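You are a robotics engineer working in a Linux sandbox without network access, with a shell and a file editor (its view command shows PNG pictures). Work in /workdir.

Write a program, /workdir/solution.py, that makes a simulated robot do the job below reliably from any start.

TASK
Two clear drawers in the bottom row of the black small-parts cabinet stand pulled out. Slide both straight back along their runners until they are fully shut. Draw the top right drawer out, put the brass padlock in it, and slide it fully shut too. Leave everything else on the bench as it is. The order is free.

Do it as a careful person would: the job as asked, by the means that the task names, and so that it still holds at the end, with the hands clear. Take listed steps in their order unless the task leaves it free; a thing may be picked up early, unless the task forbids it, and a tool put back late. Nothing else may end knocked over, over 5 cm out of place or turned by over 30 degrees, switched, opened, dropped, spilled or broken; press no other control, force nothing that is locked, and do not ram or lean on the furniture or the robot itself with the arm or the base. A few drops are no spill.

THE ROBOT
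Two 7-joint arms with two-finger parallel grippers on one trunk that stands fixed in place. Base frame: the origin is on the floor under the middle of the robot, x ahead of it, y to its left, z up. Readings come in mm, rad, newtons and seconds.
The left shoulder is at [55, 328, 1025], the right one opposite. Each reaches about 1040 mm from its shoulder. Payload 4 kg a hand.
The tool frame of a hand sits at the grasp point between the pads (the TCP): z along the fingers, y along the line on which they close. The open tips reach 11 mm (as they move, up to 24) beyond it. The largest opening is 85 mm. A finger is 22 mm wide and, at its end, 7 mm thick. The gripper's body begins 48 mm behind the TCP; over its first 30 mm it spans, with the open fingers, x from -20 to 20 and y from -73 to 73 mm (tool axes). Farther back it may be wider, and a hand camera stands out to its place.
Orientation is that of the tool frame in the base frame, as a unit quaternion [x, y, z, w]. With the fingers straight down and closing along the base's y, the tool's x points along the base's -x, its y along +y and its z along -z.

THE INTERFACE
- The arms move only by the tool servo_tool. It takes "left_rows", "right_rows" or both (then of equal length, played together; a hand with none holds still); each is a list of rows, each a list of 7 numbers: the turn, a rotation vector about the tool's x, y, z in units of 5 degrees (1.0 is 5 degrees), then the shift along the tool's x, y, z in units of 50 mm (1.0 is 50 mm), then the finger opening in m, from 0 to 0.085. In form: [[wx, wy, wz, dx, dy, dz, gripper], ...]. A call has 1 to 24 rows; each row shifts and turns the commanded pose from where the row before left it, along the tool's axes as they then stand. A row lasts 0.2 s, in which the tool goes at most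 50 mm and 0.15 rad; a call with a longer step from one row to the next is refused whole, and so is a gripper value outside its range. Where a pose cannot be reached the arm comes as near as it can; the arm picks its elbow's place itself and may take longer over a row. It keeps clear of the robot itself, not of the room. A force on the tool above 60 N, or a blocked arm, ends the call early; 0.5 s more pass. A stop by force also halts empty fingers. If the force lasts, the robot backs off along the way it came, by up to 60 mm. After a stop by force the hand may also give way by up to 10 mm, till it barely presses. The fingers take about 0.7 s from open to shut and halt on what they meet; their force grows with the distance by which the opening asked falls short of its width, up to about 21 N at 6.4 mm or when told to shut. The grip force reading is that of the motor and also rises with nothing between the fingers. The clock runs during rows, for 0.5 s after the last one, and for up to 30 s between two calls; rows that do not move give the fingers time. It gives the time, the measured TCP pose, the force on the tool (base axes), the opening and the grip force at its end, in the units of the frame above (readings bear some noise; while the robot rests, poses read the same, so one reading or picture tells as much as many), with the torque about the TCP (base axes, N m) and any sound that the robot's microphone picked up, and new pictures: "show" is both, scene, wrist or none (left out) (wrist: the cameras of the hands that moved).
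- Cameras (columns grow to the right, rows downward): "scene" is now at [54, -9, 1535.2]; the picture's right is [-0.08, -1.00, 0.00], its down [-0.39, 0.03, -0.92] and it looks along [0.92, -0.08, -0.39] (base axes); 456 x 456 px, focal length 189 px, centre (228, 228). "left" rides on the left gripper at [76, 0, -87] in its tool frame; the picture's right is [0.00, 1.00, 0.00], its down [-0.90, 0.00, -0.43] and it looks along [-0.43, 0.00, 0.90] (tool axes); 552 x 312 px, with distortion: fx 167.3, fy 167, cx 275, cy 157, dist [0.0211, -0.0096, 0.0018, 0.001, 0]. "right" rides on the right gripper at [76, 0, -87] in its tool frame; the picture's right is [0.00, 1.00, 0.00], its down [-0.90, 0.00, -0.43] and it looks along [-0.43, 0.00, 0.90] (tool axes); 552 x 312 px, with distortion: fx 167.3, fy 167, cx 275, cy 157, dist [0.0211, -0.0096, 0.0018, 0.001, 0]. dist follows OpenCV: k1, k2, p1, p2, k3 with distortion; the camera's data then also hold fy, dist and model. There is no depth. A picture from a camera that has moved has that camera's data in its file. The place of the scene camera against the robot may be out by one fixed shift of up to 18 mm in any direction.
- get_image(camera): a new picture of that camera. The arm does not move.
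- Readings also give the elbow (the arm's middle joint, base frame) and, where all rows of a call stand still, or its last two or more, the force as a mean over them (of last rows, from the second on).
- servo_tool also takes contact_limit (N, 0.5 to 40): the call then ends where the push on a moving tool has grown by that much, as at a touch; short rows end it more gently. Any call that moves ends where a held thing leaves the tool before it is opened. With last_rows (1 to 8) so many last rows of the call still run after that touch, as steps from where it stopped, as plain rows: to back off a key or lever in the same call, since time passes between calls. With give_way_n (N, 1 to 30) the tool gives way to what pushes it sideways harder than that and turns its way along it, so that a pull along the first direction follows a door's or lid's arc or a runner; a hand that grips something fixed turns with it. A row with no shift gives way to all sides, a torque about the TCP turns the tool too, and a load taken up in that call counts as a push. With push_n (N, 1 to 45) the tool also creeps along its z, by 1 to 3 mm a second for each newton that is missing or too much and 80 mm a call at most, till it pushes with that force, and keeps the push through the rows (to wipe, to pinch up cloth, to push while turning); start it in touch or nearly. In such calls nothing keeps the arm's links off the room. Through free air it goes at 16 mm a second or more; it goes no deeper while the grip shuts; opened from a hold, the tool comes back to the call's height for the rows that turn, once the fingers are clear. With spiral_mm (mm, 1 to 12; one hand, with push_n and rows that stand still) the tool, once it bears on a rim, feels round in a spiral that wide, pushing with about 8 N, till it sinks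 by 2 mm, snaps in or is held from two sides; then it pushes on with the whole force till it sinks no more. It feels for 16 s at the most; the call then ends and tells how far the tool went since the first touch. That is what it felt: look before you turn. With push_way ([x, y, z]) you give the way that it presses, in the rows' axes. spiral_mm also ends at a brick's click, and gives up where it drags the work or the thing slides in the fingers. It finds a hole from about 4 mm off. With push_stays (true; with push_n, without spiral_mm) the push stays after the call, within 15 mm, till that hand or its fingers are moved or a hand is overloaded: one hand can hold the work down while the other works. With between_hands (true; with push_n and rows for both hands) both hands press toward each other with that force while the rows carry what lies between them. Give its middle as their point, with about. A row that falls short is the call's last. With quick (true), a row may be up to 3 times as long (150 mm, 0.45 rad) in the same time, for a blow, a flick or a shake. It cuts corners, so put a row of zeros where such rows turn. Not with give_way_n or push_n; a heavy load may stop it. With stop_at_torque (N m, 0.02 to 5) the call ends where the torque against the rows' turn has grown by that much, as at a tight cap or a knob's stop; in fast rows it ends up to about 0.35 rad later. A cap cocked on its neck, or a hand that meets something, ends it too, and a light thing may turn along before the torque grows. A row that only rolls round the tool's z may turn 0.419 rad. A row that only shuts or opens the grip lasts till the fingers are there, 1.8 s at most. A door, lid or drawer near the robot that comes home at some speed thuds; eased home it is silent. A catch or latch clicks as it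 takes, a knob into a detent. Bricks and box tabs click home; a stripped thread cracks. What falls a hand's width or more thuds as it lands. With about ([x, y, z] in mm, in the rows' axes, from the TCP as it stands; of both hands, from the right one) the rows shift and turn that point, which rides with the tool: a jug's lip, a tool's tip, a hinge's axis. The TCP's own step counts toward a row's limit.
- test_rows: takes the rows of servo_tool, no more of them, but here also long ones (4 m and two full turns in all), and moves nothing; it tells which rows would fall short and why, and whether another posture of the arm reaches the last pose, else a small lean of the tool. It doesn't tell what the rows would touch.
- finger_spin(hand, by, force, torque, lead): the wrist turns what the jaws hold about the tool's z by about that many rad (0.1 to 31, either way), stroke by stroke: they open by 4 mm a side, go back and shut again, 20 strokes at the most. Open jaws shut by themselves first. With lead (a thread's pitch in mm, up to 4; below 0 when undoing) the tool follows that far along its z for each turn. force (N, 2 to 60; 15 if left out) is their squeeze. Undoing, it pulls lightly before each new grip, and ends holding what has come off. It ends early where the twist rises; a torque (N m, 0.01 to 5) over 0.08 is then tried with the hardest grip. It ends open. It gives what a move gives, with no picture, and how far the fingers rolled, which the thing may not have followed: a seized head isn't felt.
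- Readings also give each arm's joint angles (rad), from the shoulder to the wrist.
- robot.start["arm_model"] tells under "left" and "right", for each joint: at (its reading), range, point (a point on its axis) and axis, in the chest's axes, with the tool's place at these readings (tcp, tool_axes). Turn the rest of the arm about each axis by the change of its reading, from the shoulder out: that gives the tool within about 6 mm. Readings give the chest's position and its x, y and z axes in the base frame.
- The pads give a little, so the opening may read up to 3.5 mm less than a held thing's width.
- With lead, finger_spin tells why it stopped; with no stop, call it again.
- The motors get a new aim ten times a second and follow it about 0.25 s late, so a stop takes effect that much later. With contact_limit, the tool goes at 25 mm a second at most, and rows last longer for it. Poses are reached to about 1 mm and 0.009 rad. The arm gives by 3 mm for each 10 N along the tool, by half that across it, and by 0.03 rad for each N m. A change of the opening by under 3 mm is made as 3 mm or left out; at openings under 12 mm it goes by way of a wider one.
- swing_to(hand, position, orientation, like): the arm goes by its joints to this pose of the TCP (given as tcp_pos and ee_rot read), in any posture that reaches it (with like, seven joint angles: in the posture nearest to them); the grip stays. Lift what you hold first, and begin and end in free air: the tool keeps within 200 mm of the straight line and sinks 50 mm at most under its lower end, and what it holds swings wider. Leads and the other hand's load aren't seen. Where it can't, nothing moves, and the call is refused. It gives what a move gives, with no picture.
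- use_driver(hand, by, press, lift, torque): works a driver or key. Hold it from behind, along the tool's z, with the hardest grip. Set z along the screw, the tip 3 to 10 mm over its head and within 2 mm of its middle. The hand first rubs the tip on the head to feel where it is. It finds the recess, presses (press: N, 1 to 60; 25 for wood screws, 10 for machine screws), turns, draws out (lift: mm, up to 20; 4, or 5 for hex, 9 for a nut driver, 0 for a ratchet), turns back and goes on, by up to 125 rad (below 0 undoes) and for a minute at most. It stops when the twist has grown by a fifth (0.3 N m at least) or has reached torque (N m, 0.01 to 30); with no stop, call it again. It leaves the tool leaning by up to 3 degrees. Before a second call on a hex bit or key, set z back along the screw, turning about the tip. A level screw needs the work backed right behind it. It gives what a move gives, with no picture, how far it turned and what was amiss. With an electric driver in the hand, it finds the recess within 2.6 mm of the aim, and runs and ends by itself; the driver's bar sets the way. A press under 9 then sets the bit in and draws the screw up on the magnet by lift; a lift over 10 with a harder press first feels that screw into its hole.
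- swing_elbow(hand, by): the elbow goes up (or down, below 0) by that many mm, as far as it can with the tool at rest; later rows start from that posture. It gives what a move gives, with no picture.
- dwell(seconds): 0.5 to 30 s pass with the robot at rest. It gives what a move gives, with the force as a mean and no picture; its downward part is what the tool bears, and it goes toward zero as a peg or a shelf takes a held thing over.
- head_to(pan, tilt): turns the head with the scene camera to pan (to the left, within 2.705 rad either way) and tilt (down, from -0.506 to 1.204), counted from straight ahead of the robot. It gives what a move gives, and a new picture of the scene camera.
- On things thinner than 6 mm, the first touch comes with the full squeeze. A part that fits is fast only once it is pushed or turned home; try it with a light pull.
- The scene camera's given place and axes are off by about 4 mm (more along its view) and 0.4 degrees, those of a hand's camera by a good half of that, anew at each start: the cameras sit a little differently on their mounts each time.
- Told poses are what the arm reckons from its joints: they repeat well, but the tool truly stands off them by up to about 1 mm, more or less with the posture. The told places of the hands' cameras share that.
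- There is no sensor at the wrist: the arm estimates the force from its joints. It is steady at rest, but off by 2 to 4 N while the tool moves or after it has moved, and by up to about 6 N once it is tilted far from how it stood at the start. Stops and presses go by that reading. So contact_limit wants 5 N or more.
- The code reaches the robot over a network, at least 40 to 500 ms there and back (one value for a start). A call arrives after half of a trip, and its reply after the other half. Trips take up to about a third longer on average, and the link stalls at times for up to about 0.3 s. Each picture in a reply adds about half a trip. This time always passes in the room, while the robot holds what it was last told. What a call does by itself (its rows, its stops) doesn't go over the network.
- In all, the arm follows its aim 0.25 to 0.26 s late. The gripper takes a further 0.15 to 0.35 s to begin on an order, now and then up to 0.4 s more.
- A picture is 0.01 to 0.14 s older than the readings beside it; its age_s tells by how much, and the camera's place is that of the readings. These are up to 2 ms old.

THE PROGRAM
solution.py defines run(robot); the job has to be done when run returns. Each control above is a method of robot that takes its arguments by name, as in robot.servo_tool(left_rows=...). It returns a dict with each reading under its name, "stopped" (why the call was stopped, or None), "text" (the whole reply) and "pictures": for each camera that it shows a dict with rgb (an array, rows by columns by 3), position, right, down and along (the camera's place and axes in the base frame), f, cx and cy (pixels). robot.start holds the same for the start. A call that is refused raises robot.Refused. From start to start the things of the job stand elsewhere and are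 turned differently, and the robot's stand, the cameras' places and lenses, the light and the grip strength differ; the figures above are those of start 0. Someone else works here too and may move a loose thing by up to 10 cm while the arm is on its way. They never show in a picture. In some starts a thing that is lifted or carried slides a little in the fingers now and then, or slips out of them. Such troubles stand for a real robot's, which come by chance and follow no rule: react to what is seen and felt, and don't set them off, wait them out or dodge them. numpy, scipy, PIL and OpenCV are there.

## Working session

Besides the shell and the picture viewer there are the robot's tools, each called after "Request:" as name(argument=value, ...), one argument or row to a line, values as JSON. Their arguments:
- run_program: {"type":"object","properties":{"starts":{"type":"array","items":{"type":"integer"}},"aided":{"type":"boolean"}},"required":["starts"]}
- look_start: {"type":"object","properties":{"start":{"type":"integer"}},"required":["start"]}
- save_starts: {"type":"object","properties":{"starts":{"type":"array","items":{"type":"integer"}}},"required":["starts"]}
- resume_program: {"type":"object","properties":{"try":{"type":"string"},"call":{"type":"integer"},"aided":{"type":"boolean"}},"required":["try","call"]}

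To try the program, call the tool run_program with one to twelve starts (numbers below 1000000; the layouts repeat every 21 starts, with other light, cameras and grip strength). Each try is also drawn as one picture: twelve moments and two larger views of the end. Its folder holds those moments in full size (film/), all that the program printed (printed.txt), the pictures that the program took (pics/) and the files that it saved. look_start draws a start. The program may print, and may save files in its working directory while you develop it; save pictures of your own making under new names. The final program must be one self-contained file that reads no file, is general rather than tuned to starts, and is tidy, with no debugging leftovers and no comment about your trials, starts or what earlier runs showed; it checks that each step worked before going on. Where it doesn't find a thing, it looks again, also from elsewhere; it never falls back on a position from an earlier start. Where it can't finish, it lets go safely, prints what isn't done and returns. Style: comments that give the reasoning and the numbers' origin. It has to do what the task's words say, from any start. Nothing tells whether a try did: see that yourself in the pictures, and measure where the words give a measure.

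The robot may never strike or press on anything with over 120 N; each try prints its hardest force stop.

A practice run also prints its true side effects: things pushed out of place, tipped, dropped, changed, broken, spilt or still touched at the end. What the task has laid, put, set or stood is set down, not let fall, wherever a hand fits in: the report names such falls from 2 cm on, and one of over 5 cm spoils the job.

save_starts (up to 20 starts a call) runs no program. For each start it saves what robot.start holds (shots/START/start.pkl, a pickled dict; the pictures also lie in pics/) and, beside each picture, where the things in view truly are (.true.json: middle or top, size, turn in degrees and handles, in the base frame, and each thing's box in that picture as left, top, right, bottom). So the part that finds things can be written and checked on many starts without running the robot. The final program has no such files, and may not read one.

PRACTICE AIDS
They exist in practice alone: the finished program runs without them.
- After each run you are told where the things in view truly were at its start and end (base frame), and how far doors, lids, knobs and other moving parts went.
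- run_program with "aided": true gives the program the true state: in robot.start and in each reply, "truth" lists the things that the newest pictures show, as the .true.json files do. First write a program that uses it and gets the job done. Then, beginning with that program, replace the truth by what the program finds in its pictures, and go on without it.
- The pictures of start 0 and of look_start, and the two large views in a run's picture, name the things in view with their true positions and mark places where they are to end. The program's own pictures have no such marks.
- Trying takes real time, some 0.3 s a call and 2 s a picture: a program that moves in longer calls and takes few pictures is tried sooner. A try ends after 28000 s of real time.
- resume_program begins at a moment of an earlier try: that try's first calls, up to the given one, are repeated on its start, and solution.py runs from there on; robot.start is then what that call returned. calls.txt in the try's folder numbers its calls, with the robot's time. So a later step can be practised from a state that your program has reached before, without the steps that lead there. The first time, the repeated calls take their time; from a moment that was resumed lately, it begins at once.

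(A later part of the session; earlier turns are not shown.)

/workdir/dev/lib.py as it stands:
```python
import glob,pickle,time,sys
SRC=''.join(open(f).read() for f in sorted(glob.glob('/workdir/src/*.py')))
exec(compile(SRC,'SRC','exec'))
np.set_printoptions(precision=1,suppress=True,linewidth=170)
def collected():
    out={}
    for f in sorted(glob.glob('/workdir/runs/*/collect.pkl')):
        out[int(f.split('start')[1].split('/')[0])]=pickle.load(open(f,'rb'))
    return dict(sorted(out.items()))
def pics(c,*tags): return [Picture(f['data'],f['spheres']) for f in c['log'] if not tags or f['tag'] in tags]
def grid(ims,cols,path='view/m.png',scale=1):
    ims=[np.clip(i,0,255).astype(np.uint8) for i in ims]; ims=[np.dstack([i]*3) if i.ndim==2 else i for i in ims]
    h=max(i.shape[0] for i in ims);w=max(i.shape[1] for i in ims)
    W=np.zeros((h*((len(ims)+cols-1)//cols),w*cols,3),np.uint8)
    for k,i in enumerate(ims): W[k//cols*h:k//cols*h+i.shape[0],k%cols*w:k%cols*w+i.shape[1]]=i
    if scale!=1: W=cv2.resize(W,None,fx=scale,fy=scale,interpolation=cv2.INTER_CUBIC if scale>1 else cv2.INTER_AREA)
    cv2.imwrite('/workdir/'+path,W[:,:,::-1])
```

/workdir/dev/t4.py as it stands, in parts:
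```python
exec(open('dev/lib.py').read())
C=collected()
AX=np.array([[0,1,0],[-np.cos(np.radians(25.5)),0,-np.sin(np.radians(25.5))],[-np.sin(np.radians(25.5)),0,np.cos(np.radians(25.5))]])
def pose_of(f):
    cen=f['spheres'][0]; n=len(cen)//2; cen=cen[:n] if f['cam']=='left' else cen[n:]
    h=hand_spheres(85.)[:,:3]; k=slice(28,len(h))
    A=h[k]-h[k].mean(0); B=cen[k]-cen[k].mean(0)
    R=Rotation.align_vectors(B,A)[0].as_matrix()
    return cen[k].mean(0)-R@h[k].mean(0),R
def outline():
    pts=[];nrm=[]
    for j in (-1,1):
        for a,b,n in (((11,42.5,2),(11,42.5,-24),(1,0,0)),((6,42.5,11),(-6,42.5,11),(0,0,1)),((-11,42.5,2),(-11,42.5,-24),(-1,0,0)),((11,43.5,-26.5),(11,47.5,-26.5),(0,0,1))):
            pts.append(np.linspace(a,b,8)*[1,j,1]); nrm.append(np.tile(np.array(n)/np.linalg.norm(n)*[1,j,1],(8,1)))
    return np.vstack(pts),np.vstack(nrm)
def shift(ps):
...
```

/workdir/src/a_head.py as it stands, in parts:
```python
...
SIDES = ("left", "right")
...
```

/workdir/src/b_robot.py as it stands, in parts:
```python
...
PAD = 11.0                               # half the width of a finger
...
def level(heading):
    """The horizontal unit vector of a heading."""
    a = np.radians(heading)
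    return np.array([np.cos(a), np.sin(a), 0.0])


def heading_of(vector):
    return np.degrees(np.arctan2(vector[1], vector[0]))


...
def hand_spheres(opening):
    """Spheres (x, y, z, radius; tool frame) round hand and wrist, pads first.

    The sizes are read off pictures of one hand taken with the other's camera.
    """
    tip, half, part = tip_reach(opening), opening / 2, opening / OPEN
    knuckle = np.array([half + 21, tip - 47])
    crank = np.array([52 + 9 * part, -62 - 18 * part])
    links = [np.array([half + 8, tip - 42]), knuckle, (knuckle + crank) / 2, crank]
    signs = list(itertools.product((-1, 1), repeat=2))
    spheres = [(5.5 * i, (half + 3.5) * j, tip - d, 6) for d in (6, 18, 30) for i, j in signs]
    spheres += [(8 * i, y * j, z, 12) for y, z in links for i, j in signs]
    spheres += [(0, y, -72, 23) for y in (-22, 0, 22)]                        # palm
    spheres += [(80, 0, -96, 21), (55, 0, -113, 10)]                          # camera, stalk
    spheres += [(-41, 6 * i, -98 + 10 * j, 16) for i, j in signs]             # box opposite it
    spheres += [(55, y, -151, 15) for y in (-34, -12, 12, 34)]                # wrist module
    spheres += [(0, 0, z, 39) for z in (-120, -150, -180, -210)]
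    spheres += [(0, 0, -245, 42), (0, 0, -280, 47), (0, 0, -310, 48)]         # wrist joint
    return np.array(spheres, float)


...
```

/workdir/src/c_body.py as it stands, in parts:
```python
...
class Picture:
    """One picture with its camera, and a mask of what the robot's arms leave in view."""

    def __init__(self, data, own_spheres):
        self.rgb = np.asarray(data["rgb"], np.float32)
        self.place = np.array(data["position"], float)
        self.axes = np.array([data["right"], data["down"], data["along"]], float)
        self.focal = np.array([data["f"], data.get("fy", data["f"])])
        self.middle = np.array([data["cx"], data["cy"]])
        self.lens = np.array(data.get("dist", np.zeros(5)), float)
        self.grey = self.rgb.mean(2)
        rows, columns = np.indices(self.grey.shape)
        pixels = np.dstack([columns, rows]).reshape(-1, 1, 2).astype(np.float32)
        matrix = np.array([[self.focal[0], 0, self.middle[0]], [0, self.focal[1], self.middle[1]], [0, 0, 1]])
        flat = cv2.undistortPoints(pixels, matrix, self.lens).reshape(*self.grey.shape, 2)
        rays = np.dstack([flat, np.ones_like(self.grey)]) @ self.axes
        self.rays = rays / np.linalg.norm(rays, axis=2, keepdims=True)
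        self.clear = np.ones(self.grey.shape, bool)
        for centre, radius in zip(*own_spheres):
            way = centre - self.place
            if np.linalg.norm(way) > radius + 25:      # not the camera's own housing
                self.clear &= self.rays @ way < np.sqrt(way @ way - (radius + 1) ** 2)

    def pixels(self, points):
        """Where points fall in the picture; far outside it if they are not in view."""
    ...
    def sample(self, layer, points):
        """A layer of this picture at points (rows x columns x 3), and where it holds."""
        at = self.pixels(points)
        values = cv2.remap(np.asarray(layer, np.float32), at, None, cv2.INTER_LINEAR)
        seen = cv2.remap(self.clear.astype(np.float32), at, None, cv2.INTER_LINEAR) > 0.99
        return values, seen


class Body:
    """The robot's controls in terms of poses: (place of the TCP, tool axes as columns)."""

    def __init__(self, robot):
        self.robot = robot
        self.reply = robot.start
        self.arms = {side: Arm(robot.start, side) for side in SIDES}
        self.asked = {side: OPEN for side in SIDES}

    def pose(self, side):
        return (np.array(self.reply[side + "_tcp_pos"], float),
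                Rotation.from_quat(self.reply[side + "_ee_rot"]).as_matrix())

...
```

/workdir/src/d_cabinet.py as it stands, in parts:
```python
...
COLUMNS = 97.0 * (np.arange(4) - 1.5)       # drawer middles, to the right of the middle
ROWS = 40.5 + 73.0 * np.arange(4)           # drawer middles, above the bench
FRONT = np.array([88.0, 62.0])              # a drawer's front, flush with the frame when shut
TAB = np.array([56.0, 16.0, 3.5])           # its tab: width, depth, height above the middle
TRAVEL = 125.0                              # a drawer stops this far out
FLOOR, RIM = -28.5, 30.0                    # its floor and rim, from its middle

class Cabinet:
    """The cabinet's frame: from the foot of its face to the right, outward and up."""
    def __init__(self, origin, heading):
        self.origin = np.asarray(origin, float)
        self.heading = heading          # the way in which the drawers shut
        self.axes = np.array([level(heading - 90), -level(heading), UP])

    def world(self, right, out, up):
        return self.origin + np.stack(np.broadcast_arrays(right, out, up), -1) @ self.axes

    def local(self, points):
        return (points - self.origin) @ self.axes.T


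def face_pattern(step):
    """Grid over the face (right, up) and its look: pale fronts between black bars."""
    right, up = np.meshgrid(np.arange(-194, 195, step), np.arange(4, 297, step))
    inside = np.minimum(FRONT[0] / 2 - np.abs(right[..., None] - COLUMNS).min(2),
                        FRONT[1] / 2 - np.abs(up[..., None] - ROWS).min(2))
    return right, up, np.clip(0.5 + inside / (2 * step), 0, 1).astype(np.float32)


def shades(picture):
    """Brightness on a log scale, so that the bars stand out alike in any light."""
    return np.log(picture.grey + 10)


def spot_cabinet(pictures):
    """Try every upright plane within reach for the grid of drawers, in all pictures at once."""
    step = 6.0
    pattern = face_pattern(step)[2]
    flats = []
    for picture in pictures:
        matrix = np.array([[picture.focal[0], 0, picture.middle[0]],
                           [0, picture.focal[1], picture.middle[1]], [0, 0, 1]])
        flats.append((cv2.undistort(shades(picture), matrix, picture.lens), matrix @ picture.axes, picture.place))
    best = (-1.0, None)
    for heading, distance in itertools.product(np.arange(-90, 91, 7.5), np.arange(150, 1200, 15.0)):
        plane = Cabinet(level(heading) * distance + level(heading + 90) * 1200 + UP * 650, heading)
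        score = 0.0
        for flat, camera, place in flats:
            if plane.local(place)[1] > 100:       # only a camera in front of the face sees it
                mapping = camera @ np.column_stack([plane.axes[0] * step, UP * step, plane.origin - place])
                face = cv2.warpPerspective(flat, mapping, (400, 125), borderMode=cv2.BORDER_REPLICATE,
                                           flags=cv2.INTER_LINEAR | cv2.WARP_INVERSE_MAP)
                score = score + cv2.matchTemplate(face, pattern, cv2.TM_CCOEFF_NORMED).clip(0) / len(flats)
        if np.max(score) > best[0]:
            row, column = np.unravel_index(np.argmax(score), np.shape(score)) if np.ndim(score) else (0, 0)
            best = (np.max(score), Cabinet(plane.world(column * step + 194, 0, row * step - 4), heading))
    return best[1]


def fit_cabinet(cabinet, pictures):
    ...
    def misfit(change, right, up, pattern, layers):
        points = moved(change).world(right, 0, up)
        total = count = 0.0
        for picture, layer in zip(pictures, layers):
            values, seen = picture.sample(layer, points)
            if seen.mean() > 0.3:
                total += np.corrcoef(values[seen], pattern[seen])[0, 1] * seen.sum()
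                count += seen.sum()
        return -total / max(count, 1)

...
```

View /workdir/view/m.png

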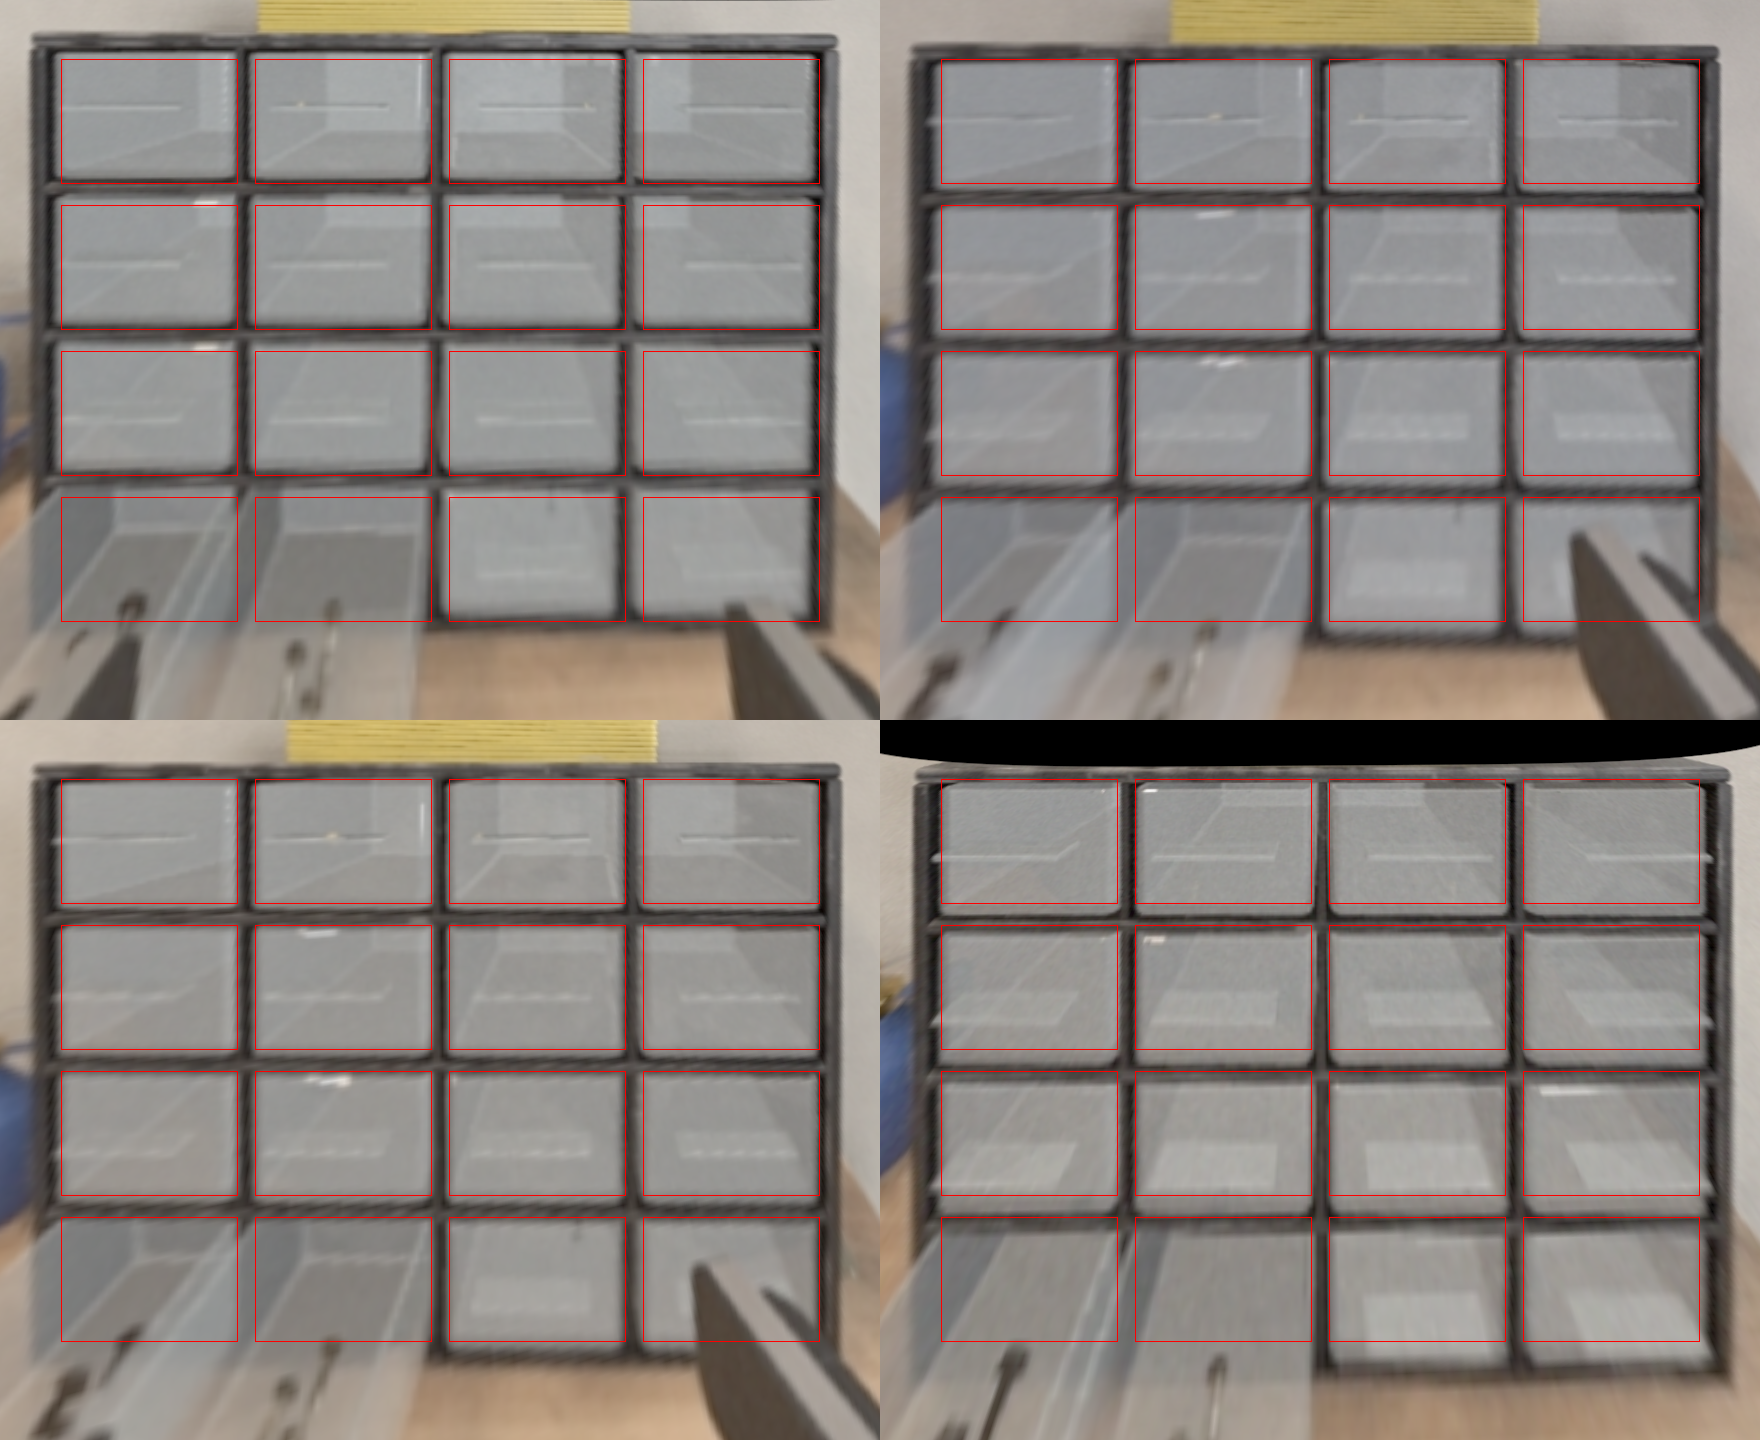

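```bash
cd /workdir; cat > dev/t5.py <<'E'
exec(open('dev/t4.py').read().split("if __name__")[0])
D=[]
for s,c in C.items():
    if s==12: continue
    T=Cabinet(c['O'],heading_of(-c['a']))
    f=[f for f in c['log'] if f['tag']=='cab'][0]
    sh=shift([(Picture(g['data'],g['spheres']),pose_of(g)) for g in c['log'] if g['cam']==f['cam']])[0]
    p=Picture(f['data'],f['spheres']); p.place=p.place+pose_of(f)[1]@sh
    D.append((T,p))
# locate each bar in the true plane
V=[];H=[]
for T,p in D:
    L=p.grey
    v=[];h=[]
    for x in (-194,-97,0,97,194):
        r,u=np.meshgrid(x+np.arange(-14,14.1,.25),np.concatenate([z+np.arange(-20,20,2) for z in ROWS[1:]]))
        pr=p.sample(L,T.world(r,0,u))[0].mean(0); w=np.clip(min(pr[0],pr[-1])*.85-pr,0,None); v.append((w@r[0])/w.sum()-x)
    for z in (77,150,223):
        r,u=np.meshgrid(np.concatenate([x+np.arange(-30,30,2) for x in COLUMNS[2:]]),z+np.arange(-14,14.1,.25))
        pr=p.sample(L,T.world(r,0,u))[0].mean(1); w=np.clip(min(pr[0],pr[-1])*.85-pr,0,None); h.append((w@u[:,0])/w.sum()-z)
    print(T.local(p.place),np.array(v),np.array(h)); V.append(v);H.append(h)
print(np.nanmean(V,0),np.mean(H,0))
E
python dev/t5.py 2>&1 | grep -v Warn
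```

```text
[ 74.5 266.3 298.1] [ 1.8  3.1  1.6 -2.3 -2.7] [ 1.6  0.6 -0.3]
[ 34.  264.5 293.5] [-2.  -0.4 -1.4 -5.4 -5.3] [-1.5 -1.9 -2.3]
[ 74.3 259.  294.2] [-0.6  1.3  0.2 -3.9 -4.2] [-0.  -1.  -1.8]
[ 83.  259.6 296.1] [ 0.1  2.1  0.9 -2.9 -3.5] [ 0.7 -0.2 -1.1]
[  4.6 272.9 294.7] [ 2.2  2.9  0.6 -3.5 -4.2] [ 0.4 -0.6 -1.6]
[ 32.3 272.4 296.9] [ 4.1  4.2  2.1 -2.5 -2.6] [3.  1.8 0.6]
[ 72.7 262.1 296.3] [ 0.6  2.   0.4 -3.7 -4.5] [ 1.  -0.2 -1.2]
[  2.1 176.3 342.8] [ 2.8  4.1  1.  -2.6 -1.7] [-0.  -0.5 -1.3]
[ 74.4 257.7 297.5] [ 1.1  2.9  1.8 -2.1 -2.1] [-1.2 -1.6 -2.2]
[ 13.4 267.9 292.7] [-0.2  0.5 -1.7 -6.  -7.2] [7.6 5.9 4.5]
[ 80.1 257.8 295.3] [ 3.5  4.5  3.  -0.7 -0.6] [ 0.5 -0.1 -0.6]
[ 1.2  2.5  0.8 -3.2 -3.5] [ 1.1  0.2 -0.7]
```

```bash
cd /workdir; cat > dev/t5.py <<'E'
exec(open('dev/t4.py').read().split("if __name__")[0])
ims=[]
for s,side in ((18,'right'),(7,'right'),(15,'right'),(13,'left')):
    c=C[s]
    ps=[(Picture(f['data'],f['spheres']),pose_of(f)) for f in c['log'] if f['cam']==side]
    sh=shift(ps)[0]
    p,(tcp,R)=ps[0]
    print(s,sh,(p.axes@R-AX)*57.3, c['truth']['top right fixings cabinet drawer']['handles'], c['truth']['padlock']['foot_top_z'])
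    S=4
    im=np.mean([np.log(q.grey+10) for q,_ in ps],0)
    im=cv2.resize(((im-2.8)*95)[172:312,150:400],None,fx=S,fy=S,interpolation=cv2.INTER_CUBIC).clip(0,255)
    im=np.dstack([im]*3)
    for P in list(outline()[0])+[np.array([x,y,-48.]) for x in (20,-20) for y in (-20,0,20)]:
        u=(p.pixels(tcp+R@(P-sh))-[150,172]+.5)*S-.5
        cv2.circle(im,tuple(np.round(u).astype(int).tolist()),2,(255,0,0),-1)
    ims.append(im)
grid(ims,2,scale=.8)
E
python dev/t5.py
```

```text
18 [-4.5  0.8  2.5] [[-0.1 -0.  -0.2]
 [-0.  -0.2  0.1]
 [ 0.1  0.1  0. ]] [[925.0, -326.0, 1143.0]] [880.0, 895.0]
7 [-0.2  1.5 -1.5] [[ 0.   0.   0.1]
 [-0.   0.1  0. ]
 [ 0.  -0.1  0. ]] [[925.0, -126.0, 1143.0]] [880.0, 895.0]
15 [1.8 0.2 4. ] [[ 0.   0.  -0. ]
 [ 0.   0.  -0.1]
 [-0.1  0.  -0. ]] [[707.0, -319.0, 1143.0]] [880.0, 895.0]
13 [-2.  -1.5  2.5] [[-0.   0.  -0.1]
 [-0.  -0.   0. ]
 [ 0.   0.1  0. ]] [[675.0, 225.0, 1143.0]] [880.0, 895.0]
```

View /workdir/view/m.png

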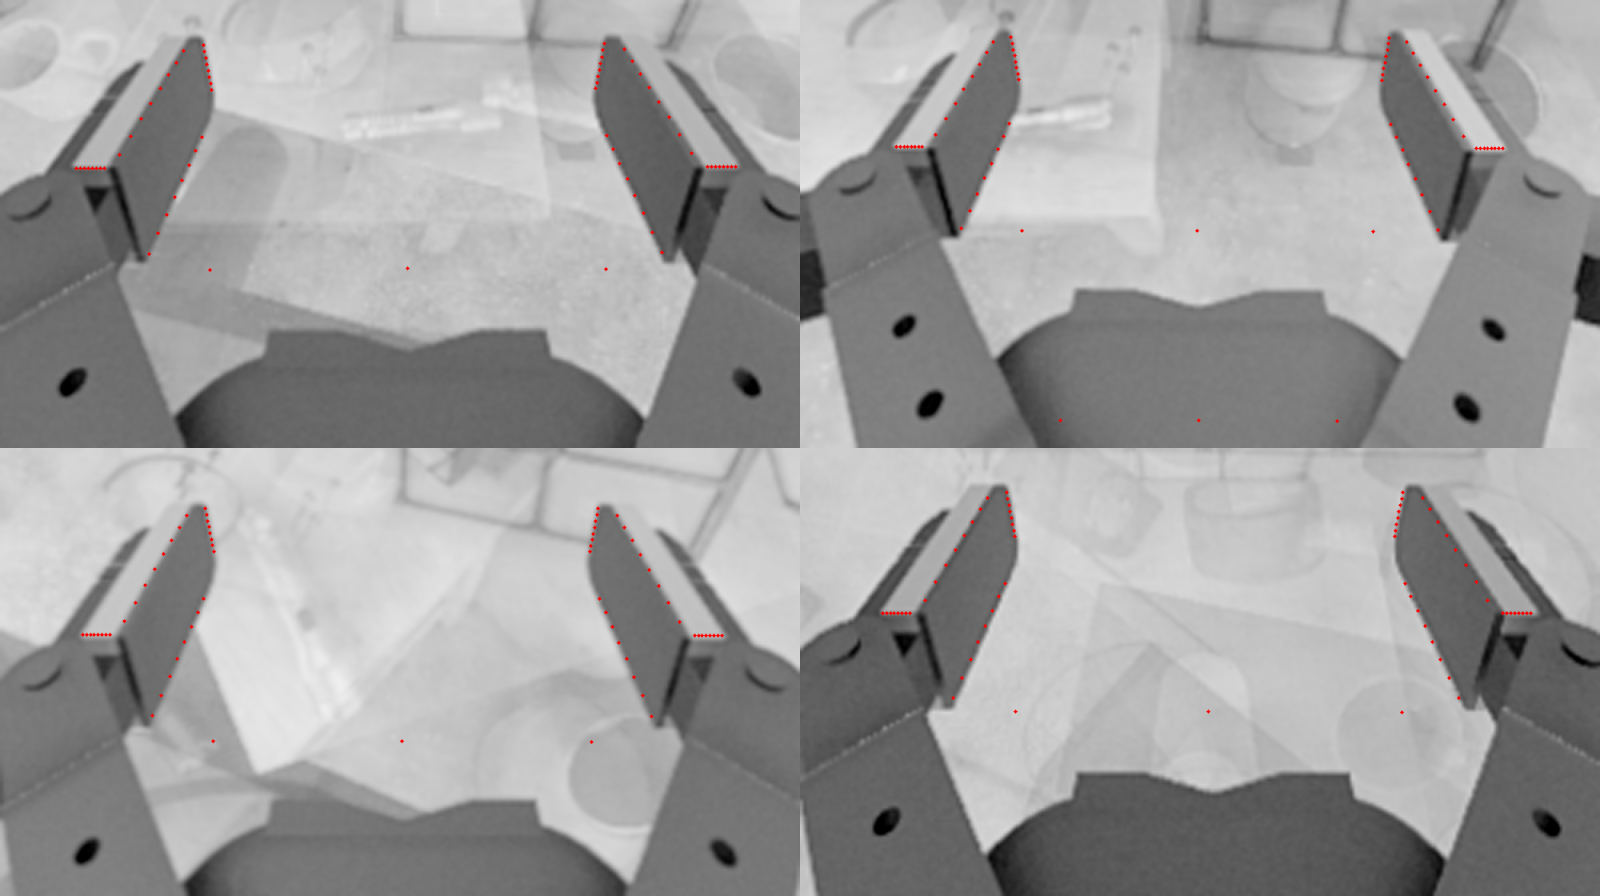

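```bash
cd /workdir; python - <<'E'
s=open('src/c_body.py').read()
s=s.replace('''class Body:''','''def camera_shift(views):
    """How far a hand camera sits from its told place (tool frame), from its open fingers.

    The mount is out by a few mm, which matters next to a 22 mm pad. The pads are a
    target at a known place: each has a dark inner face with a lighter outline.
    `views` pairs pictures with the hand's pose.
    """
    edges = (((PAD, 42.5, 2), (PAD, 42.5, -24), (1, 0, 0)), ((-PAD, 42.5, 2), (-PAD, 42.5, -24), (-1, 0, 0)),
             ((6, 42.5, 11), (-6, 42.5, 11), (0, 0, 1)), ((PAD, 43.5, -26.5), (PAD, 47.5, -26.5), (0, 0, 1)))
    light, dark = (np.vstack([(np.linspace(a, b, 8) + sign * np.array(outward)) * (1, finger, 1)
                              for a, b, outward in edges for finger in (-1, 1)]) for sign in (1, -1))
    best = np.zeros(3)
    for span in (np.arange(-10, 10.1, 1.0), np.arange(-1.5, 1.6, 0.25)):
        shifts = best + np.array(list(itertools.product(span, repeat=3)))
        contrast = 0.0
        for picture, (place, tool) in views:
            for points, sign in ((light, 1), (dark, -1)):
                contrast += sign * picture.sample(picture.shade, place + (points - shifts[:, None]) @ tool.T)[0].mean(1)
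        best = shifts[np.argmax(contrast)]
    return best


class Body:''')
s=s.replace('''    def __init__(self, data, own_spheres):
        self.rgb = np.asarray(data["rgb"], np.float32)
        self.place = np.array(data["position"], float)
''','''    def __init__(self, data, own_spheres, shift=0.0):
        self.rgb = np.asarray(data["rgb"], np.float32)
        self.place = np.array(data["position"], float) + shift
''')
s=s.replace('''        self.grey = self.rgb.mean(2)
''','''        self.shade = np.log(self.rgb.mean(2) + 10)      # on a log scale, contrasts hold in any light
''').replace('self.grey','self.shade')
open('src/c_body.py','w').write(s)
s=open('src/d_cabinet.py').read()
a=s.index('def shades(');b=s.index('def spot_cabinet')
s=s[:a]+s[b:]
s=s.replace('shades(picture)','picture.shade')
s=s.replace('ROWS = 40.5','ROWS = 38.0').replace('16.0, 3.5]','16.0, 6.0]').replace('-28.5, 30.0','-26.0, 32.0')
s=s.replace('''FLOOR, RIM''','''BARS = -5.5                                 # the dark gaps look as if this far behind the face
FLOOR, RIM''')
s=s.replace('world(right, 0, up)','world(right, BARS, up)').replace("np.arange(4, 297, step)","np.arange(2, 295, step)").replace("row * step - 4","row * step - 2")
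open('src/d_cabinet.py','w').write(s)
s=open('src/b_robot.py').read()
s=s.replace('''    spheres += [(0, y, -72, 23) for y in (-22, 0, 22)]                        # palm
''','''    spheres += [(9 * i, (half / 2 + 10) * j, tip / 2 - 56, 12) for i, j in signs]   # inner links
    spheres += [(10 * i, y, -78, 23) for y in (-18, 0, 18) for i in (-1, 1)]  # palm
''')
open('src/b_robot.py','w').write(s)
s=open('dev/lib.py').read()
s=s.replace('''def pics(c,*tags): return [Picture(f['data'],f['spheres']) for f in c['log'] if not tags or f['tag'] in tags]''','''def pose_of(f,side=None):
    side=side or f['cam']
    cen=f['spheres'][0]; n=len(cen)//2; cen=cen[:n] if side=='left' else cen[n:]
    h=hand_spheres(85.)[:,:3]; A=h[-17:]; B=cen[-29:-12]
    R=Rotation.align_vectors(B-B.mean(0),A-A.mean(0))[0].as_matrix()
    return B.mean(0)-R@A.mean(0),R
def respheres(f):
    H=hand_spheres(85.); cs=[];rs=[]
    n=len(f['spheres'][0])//2
    for k,side in enumerate(SIDES):
        p,R=pose_of(f,side); cs+=[p+H[:,:3]@R.T,f['spheres'][0][(k+1)*n-12:(k+1)*n]]; rs+=[H[:,3],np.full(12,50.)]
    return np.vstack(cs),np.concatenate(rs)
def pics(c,*tags):
    if 'shift' not in c:
        c['shift']={s:camera_shift([(Picture(f['data'],((),())),pose_of(f)) for f in c['log'] if f['cam']==s][:2]) for s in SIDES}
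    return [Picture(f['data'],respheres(f),0 if f['cam']=='scene' else pose_of(f)[1]@c['shift'][f['cam']]) for f in c['log'] if not tags or f['tag'] in tags]
def cab(c): return Cabinet(c['O'],heading_of(-c['a']))''')
open('dev/lib.py','w').write(s)
E
cat > dev/t6.py <<'E'
exec(open('dev/lib.py').read())
C=collected()
ims=[]
for s in (0,4,13,18):
    c=C[s];T=cab(c)
    for p in pics(c,'near')[:1]:
        L=np.log(cv2.GaussianBlur(p.rgb,(0,0),.8)+8)
        c1=L[...,0]-L[...,2]; c2=L[...,1]-(L[...,0]+L[...,2])/2
        r,o=np.meshgrid(np.arange(-700,250,5.),np.arange(0,400,5.))
        v,seen=p.sample(np.dstack([c1,c2,p.shade]),T.world(r,o,0))
        m=np.median(v[seen],0); print(s,(m*100),np.percentile(v[seen]-m,[15,85],axis=0).T.ravel()*100)
        im=p.rgb.copy(); im[~p.clear]=im[~p.clear]*.6+[0,0,100]
        ims+=[im,128+(c1-m[0])*400,128+(c2-m[1])*1200]
grid(ims,3)
E
python dev/t6.py
```

```text
0 [ 41.2   1.4 534.1] [-20.3  13.6  -1.4   3.3 -22.1   9.8]
4 [ 45.4   3.3 497.7] [-23.7   5.   -1.1   0.9 -18.4  14.9]
13 [ 50.8   1.9 487. ] [ -9.3   4.1  -1.3   1.  -27.1  15.3]
18 [ 44.4   2.6 497.9] [-16.5   5.9  -1.1   1.  -19.5  15.5]
```

View /workdir/view/m.png

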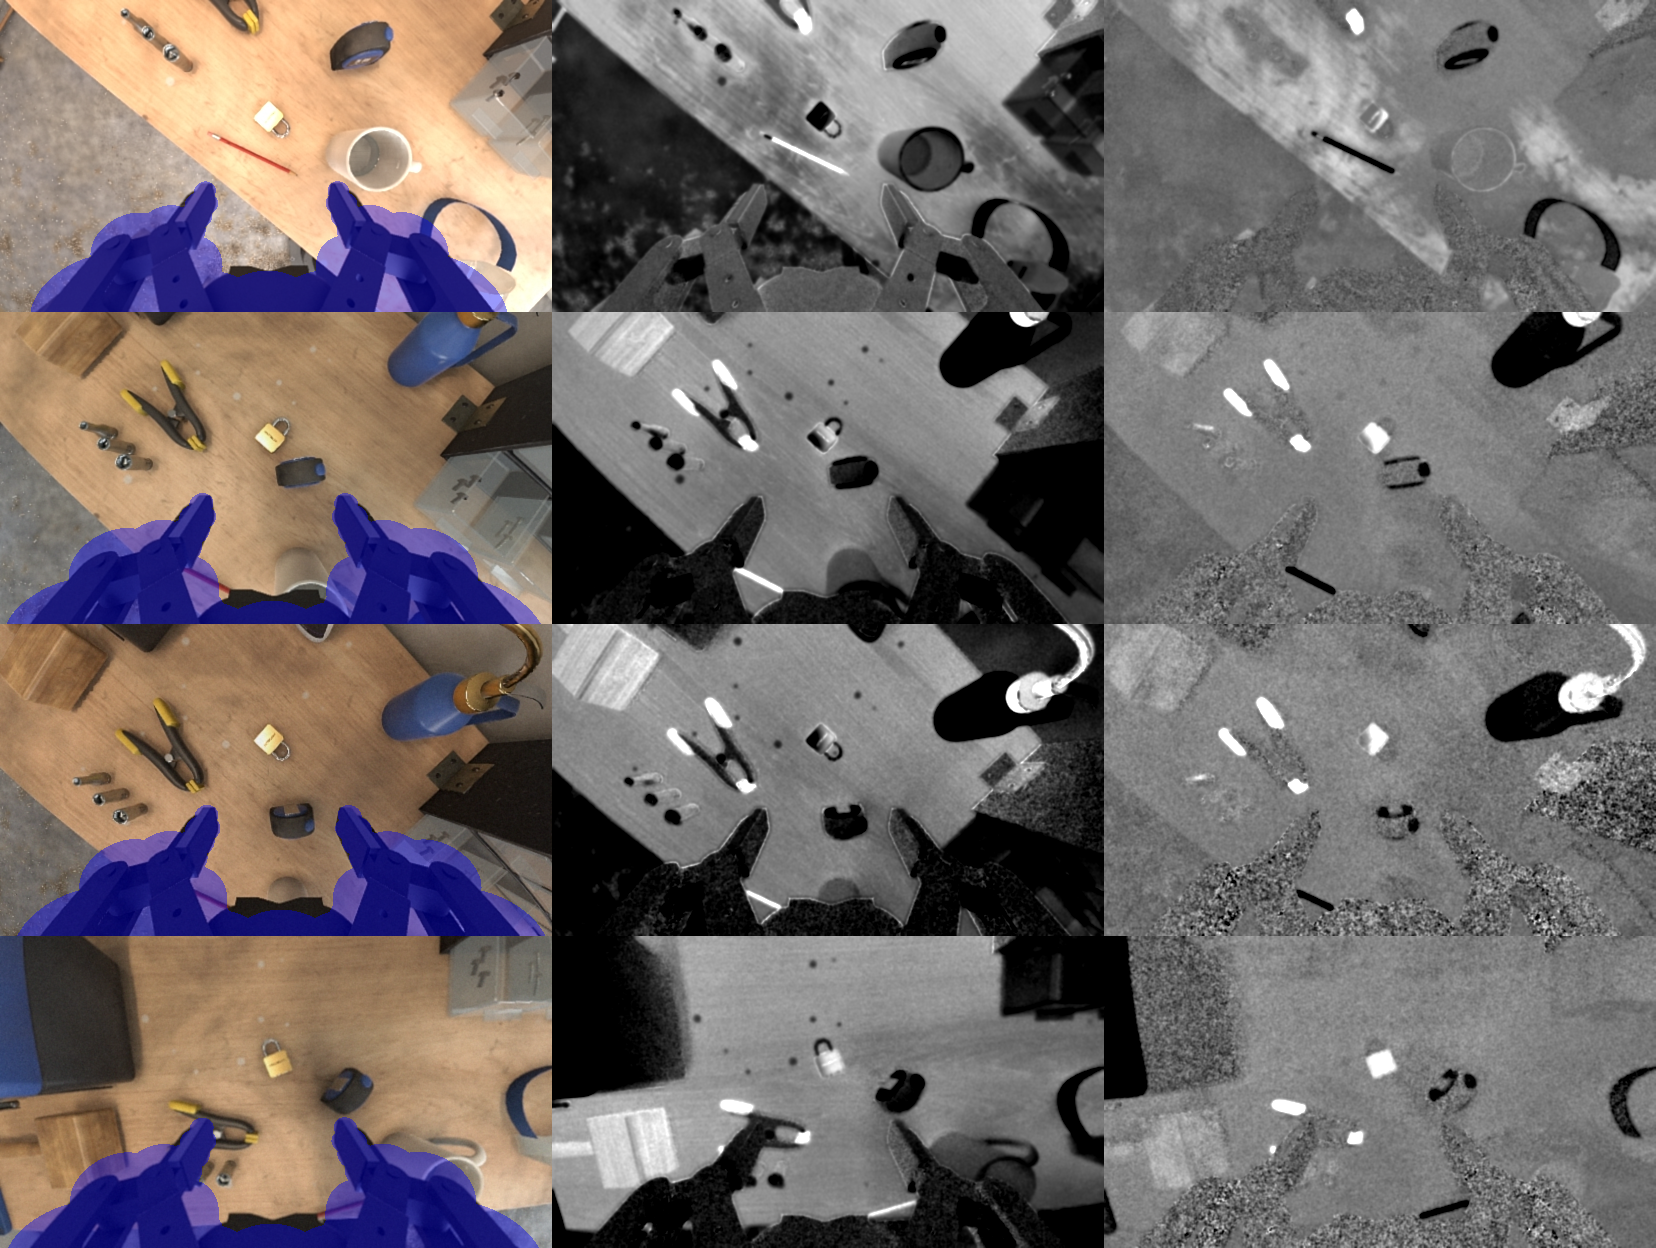

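```bash
cd /workdir; cat > dev/t7.py <<'E'
exec(open('dev/lib.py').read())
def against_wood(picture, cabinet):
    logs = np.log(cv2.GaussianBlur(picture.rgb, (0, 0), 0.7) + 8)
    colour = logs @ np.array([[1, 0, -1], [-0.5, 1, -0.5], [1 / 3] * 3], np.float32).T
    falls = picture.rays[..., 2:] < -0.2
    lands = cabinet.local(picture.place + picture.rays * (cabinet.origin[2] - picture.place[2]) / np.minimum(picture.rays[..., 2:], -0.2))
    bench = picture.clear & falls[..., 0] & (np.abs(lands[..., 0] + 350) < 650) & (np.abs(lands[..., 1] - 150) < 300)
    warm = bench & (colour[..., 0] > np.percentile(colour[bench][:, 0], 80) - 0.15)
    usual = np.median(colour[warm], 0)
    likely = picture.clear & (np.abs(colour - usual) < (0.25, 0.08, 0.7)).all(2)
    wood = likely & (np.abs(colour - usual) < (0.12, 0.04, 0.4)).all(2)
    for _ in range(4):
        weight = cv2.GaussianBlur(wood.astype(np.float32), (0, 0), 9)[..., None]
        local = (cv2.GaussianBlur(colour * wood[..., None], (0, 0), 9) + 0.01 * usual) / (weight + 0.01)
        off = (colour - local) / (0.09, 0.04, 0.25)
        wood = likely & (np.linalg.norm(off, axis=2) < 1)
    return off.astype(np.float32), wood
if __name__=='__main__':
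  C=collected()
  ims=[]
  for s in map(int,sys.argv[1:]):
    c=C[s];T=cab(c)
    P=pics(c)
    for p in P[:2]+P[4:5]+P[6:]:
        off,wood=against_wood(p,T)
        im=p.rgb.copy(); im[wood]=im[wood]*.3+[0,120,0]
        ims+=[im]
  grid(ims,3)
E
python dev/t7.py 0 13 15
```

```text
(no output)
```

View /workdir/view/m.png

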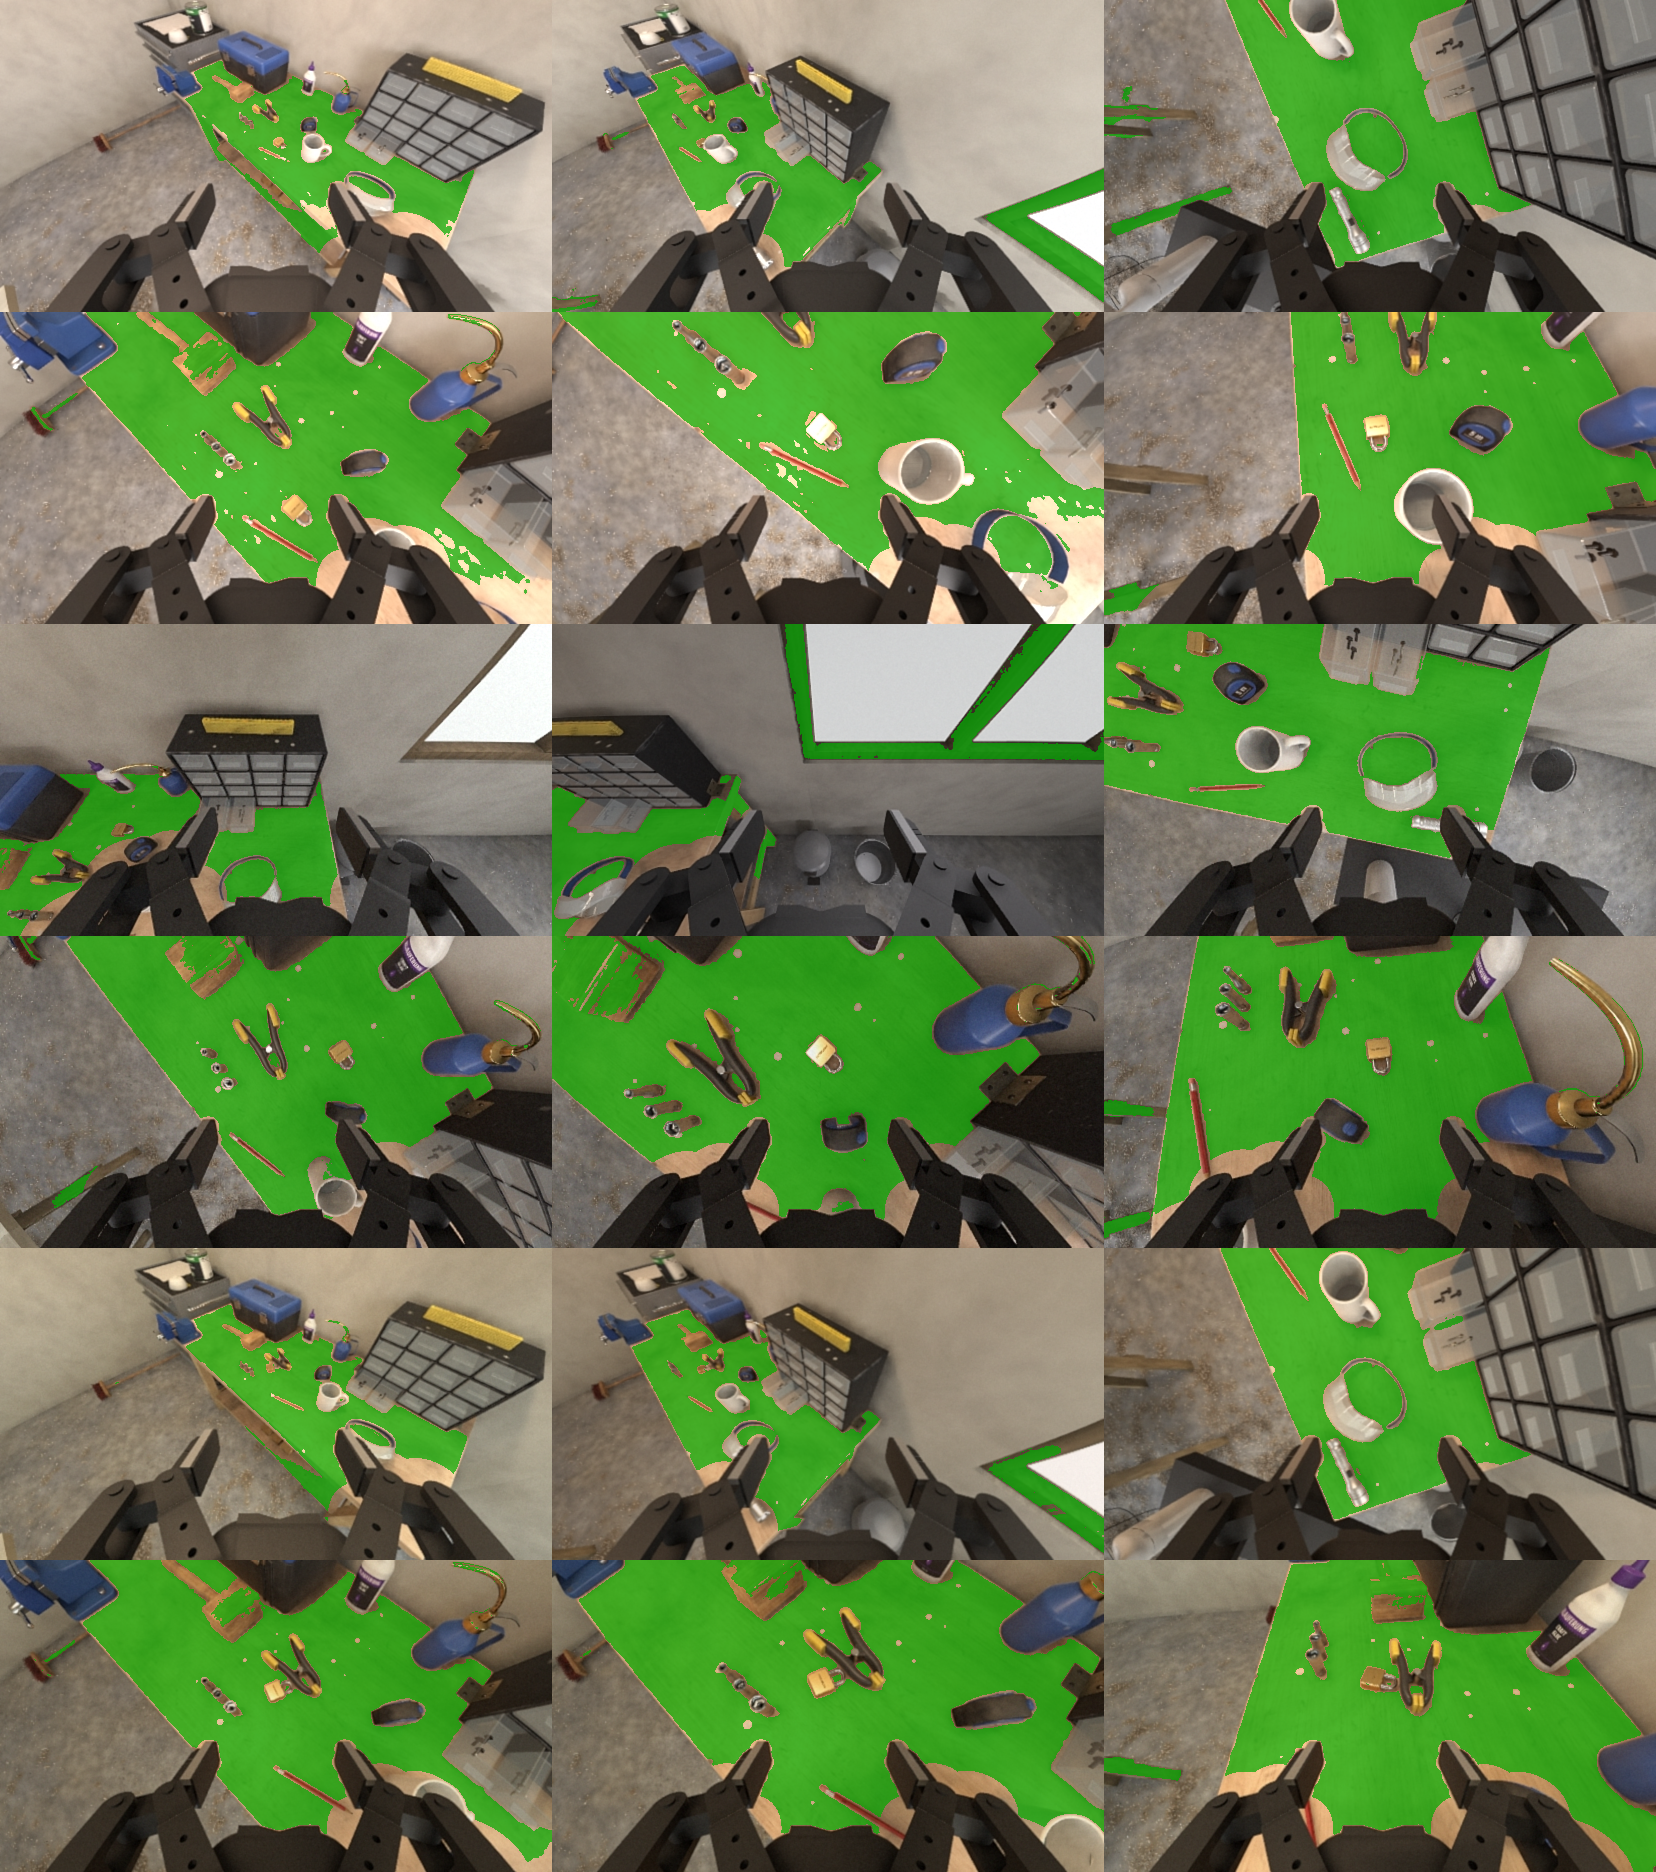

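```bash
cd /workdir; cat > dev/t8.py <<'E'
exec(open('dev/t7.py').read().split("if __name__")[0])
C=collected()
r,o,u=np.meshgrid(np.arange(-1000,350,5.),np.arange(-155,560,5.),np.arange(0,220,5.),indexing='ij')
ims=[]
for s in map(int,sys.argv[1:]):
    c=C[s];T=cab(c); t=time.time()
    W=T.world(r,o,u).astype(np.float32).reshape(r.shape[0],-1,3)
    votes=np.zeros(r.shape)
    for p in pics(c):
        if p.shade.shape[0]>400: continue
        off,wood=against_wood(p,T)
        other=(~wood).astype(np.uint8)
        n,lab,st,_=cv2.connectedComponentsWithStats(other)
        other[(st[:,4]<40)[lab]]=0
        other=cv2.morphologyEx(other,cv2.MORPH_CLOSE,np.ones((5,5),np.uint8))
        v,seen=p.sample(1-other,W)
        votes+=((v>.95)&seen).reshape(r.shape)
    top=votes[:,:,0]>=2
    lab,n=ndimage.label(top); top=lab==1+np.argmax(np.bincount(lab.ravel())[1:])
    hull=cv2.convexHull(np.argwhere(top)[:,::-1].astype(np.int32)); on=cv2.fillConvexPoly(np.zeros(top.shape,np.uint8),hull,1)
    on=cv2.erode(on,np.ones((5,5),np.uint8),borderValue=1)>0
    occ=(votes==0)&on[...,None]
    lab,n=ndimage.label(occ); occ&=np.isin(lab,lab[:,:,:3])
    H=(occ*(u+2.5)).max(2)
    print(s,time.time()-t)
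    im=cv2.applyColorMap(np.clip(H*1.6,0,255).astype(np.uint8),cv2.COLORMAP_TURBO)[:,:,::-1].copy(); im[~on]=90
    im=cv2.resize(im.transpose(1,0,2),None,fx=3,fy=3,interpolation=cv2.INTER_NEAREST)
    for t in c['truth'].values():
        if 'foot_top_z' in t and 'spare' not in t['name'] and t['foot_top_z'][0]<890:
            P=np.array([t['centre']+level(t['yaw'])*i*t['size'][0]/2+level(t['yaw']+90)*j*t['size'][1]/2 for i,j in ((1,1),(1,-1),(-1,-1),(-1,1))])
            L=T.local(P); q=((L[:,:2]-[-1000,-155])/5+.5)*3
            cv2.polylines(im,[q.astype(np.int32)],True,(255,255,255),1)
            m=cv2.fillConvexPoly(np.zeros(im.shape[:2],np.uint8),q.astype(np.int32),1)[1::3,1::3].T>0
            if m.any(): cv2.putText(im,f"{t['foot_top_z'][1]-880:.0f}/{H[m].max():.0f}",tuple(q.min(0).astype(int).tolist()),0,.45,(255,255,255),1)
    cv2.putText(im,str(s),(5,420),0,1,(255,255,255),2)
    ims.append(im)
grid(ims,2)
E
python dev/t8.py 0 4 13 15 18 19 2 10
```

```text
0 13.671027898788452
4 10.959010362625122
13 9.641894102096558
15 14.5972158908844
18 12.03883171081543
19 11.777035474777222
2 11.481001377105713
10 11.648797273635864
```

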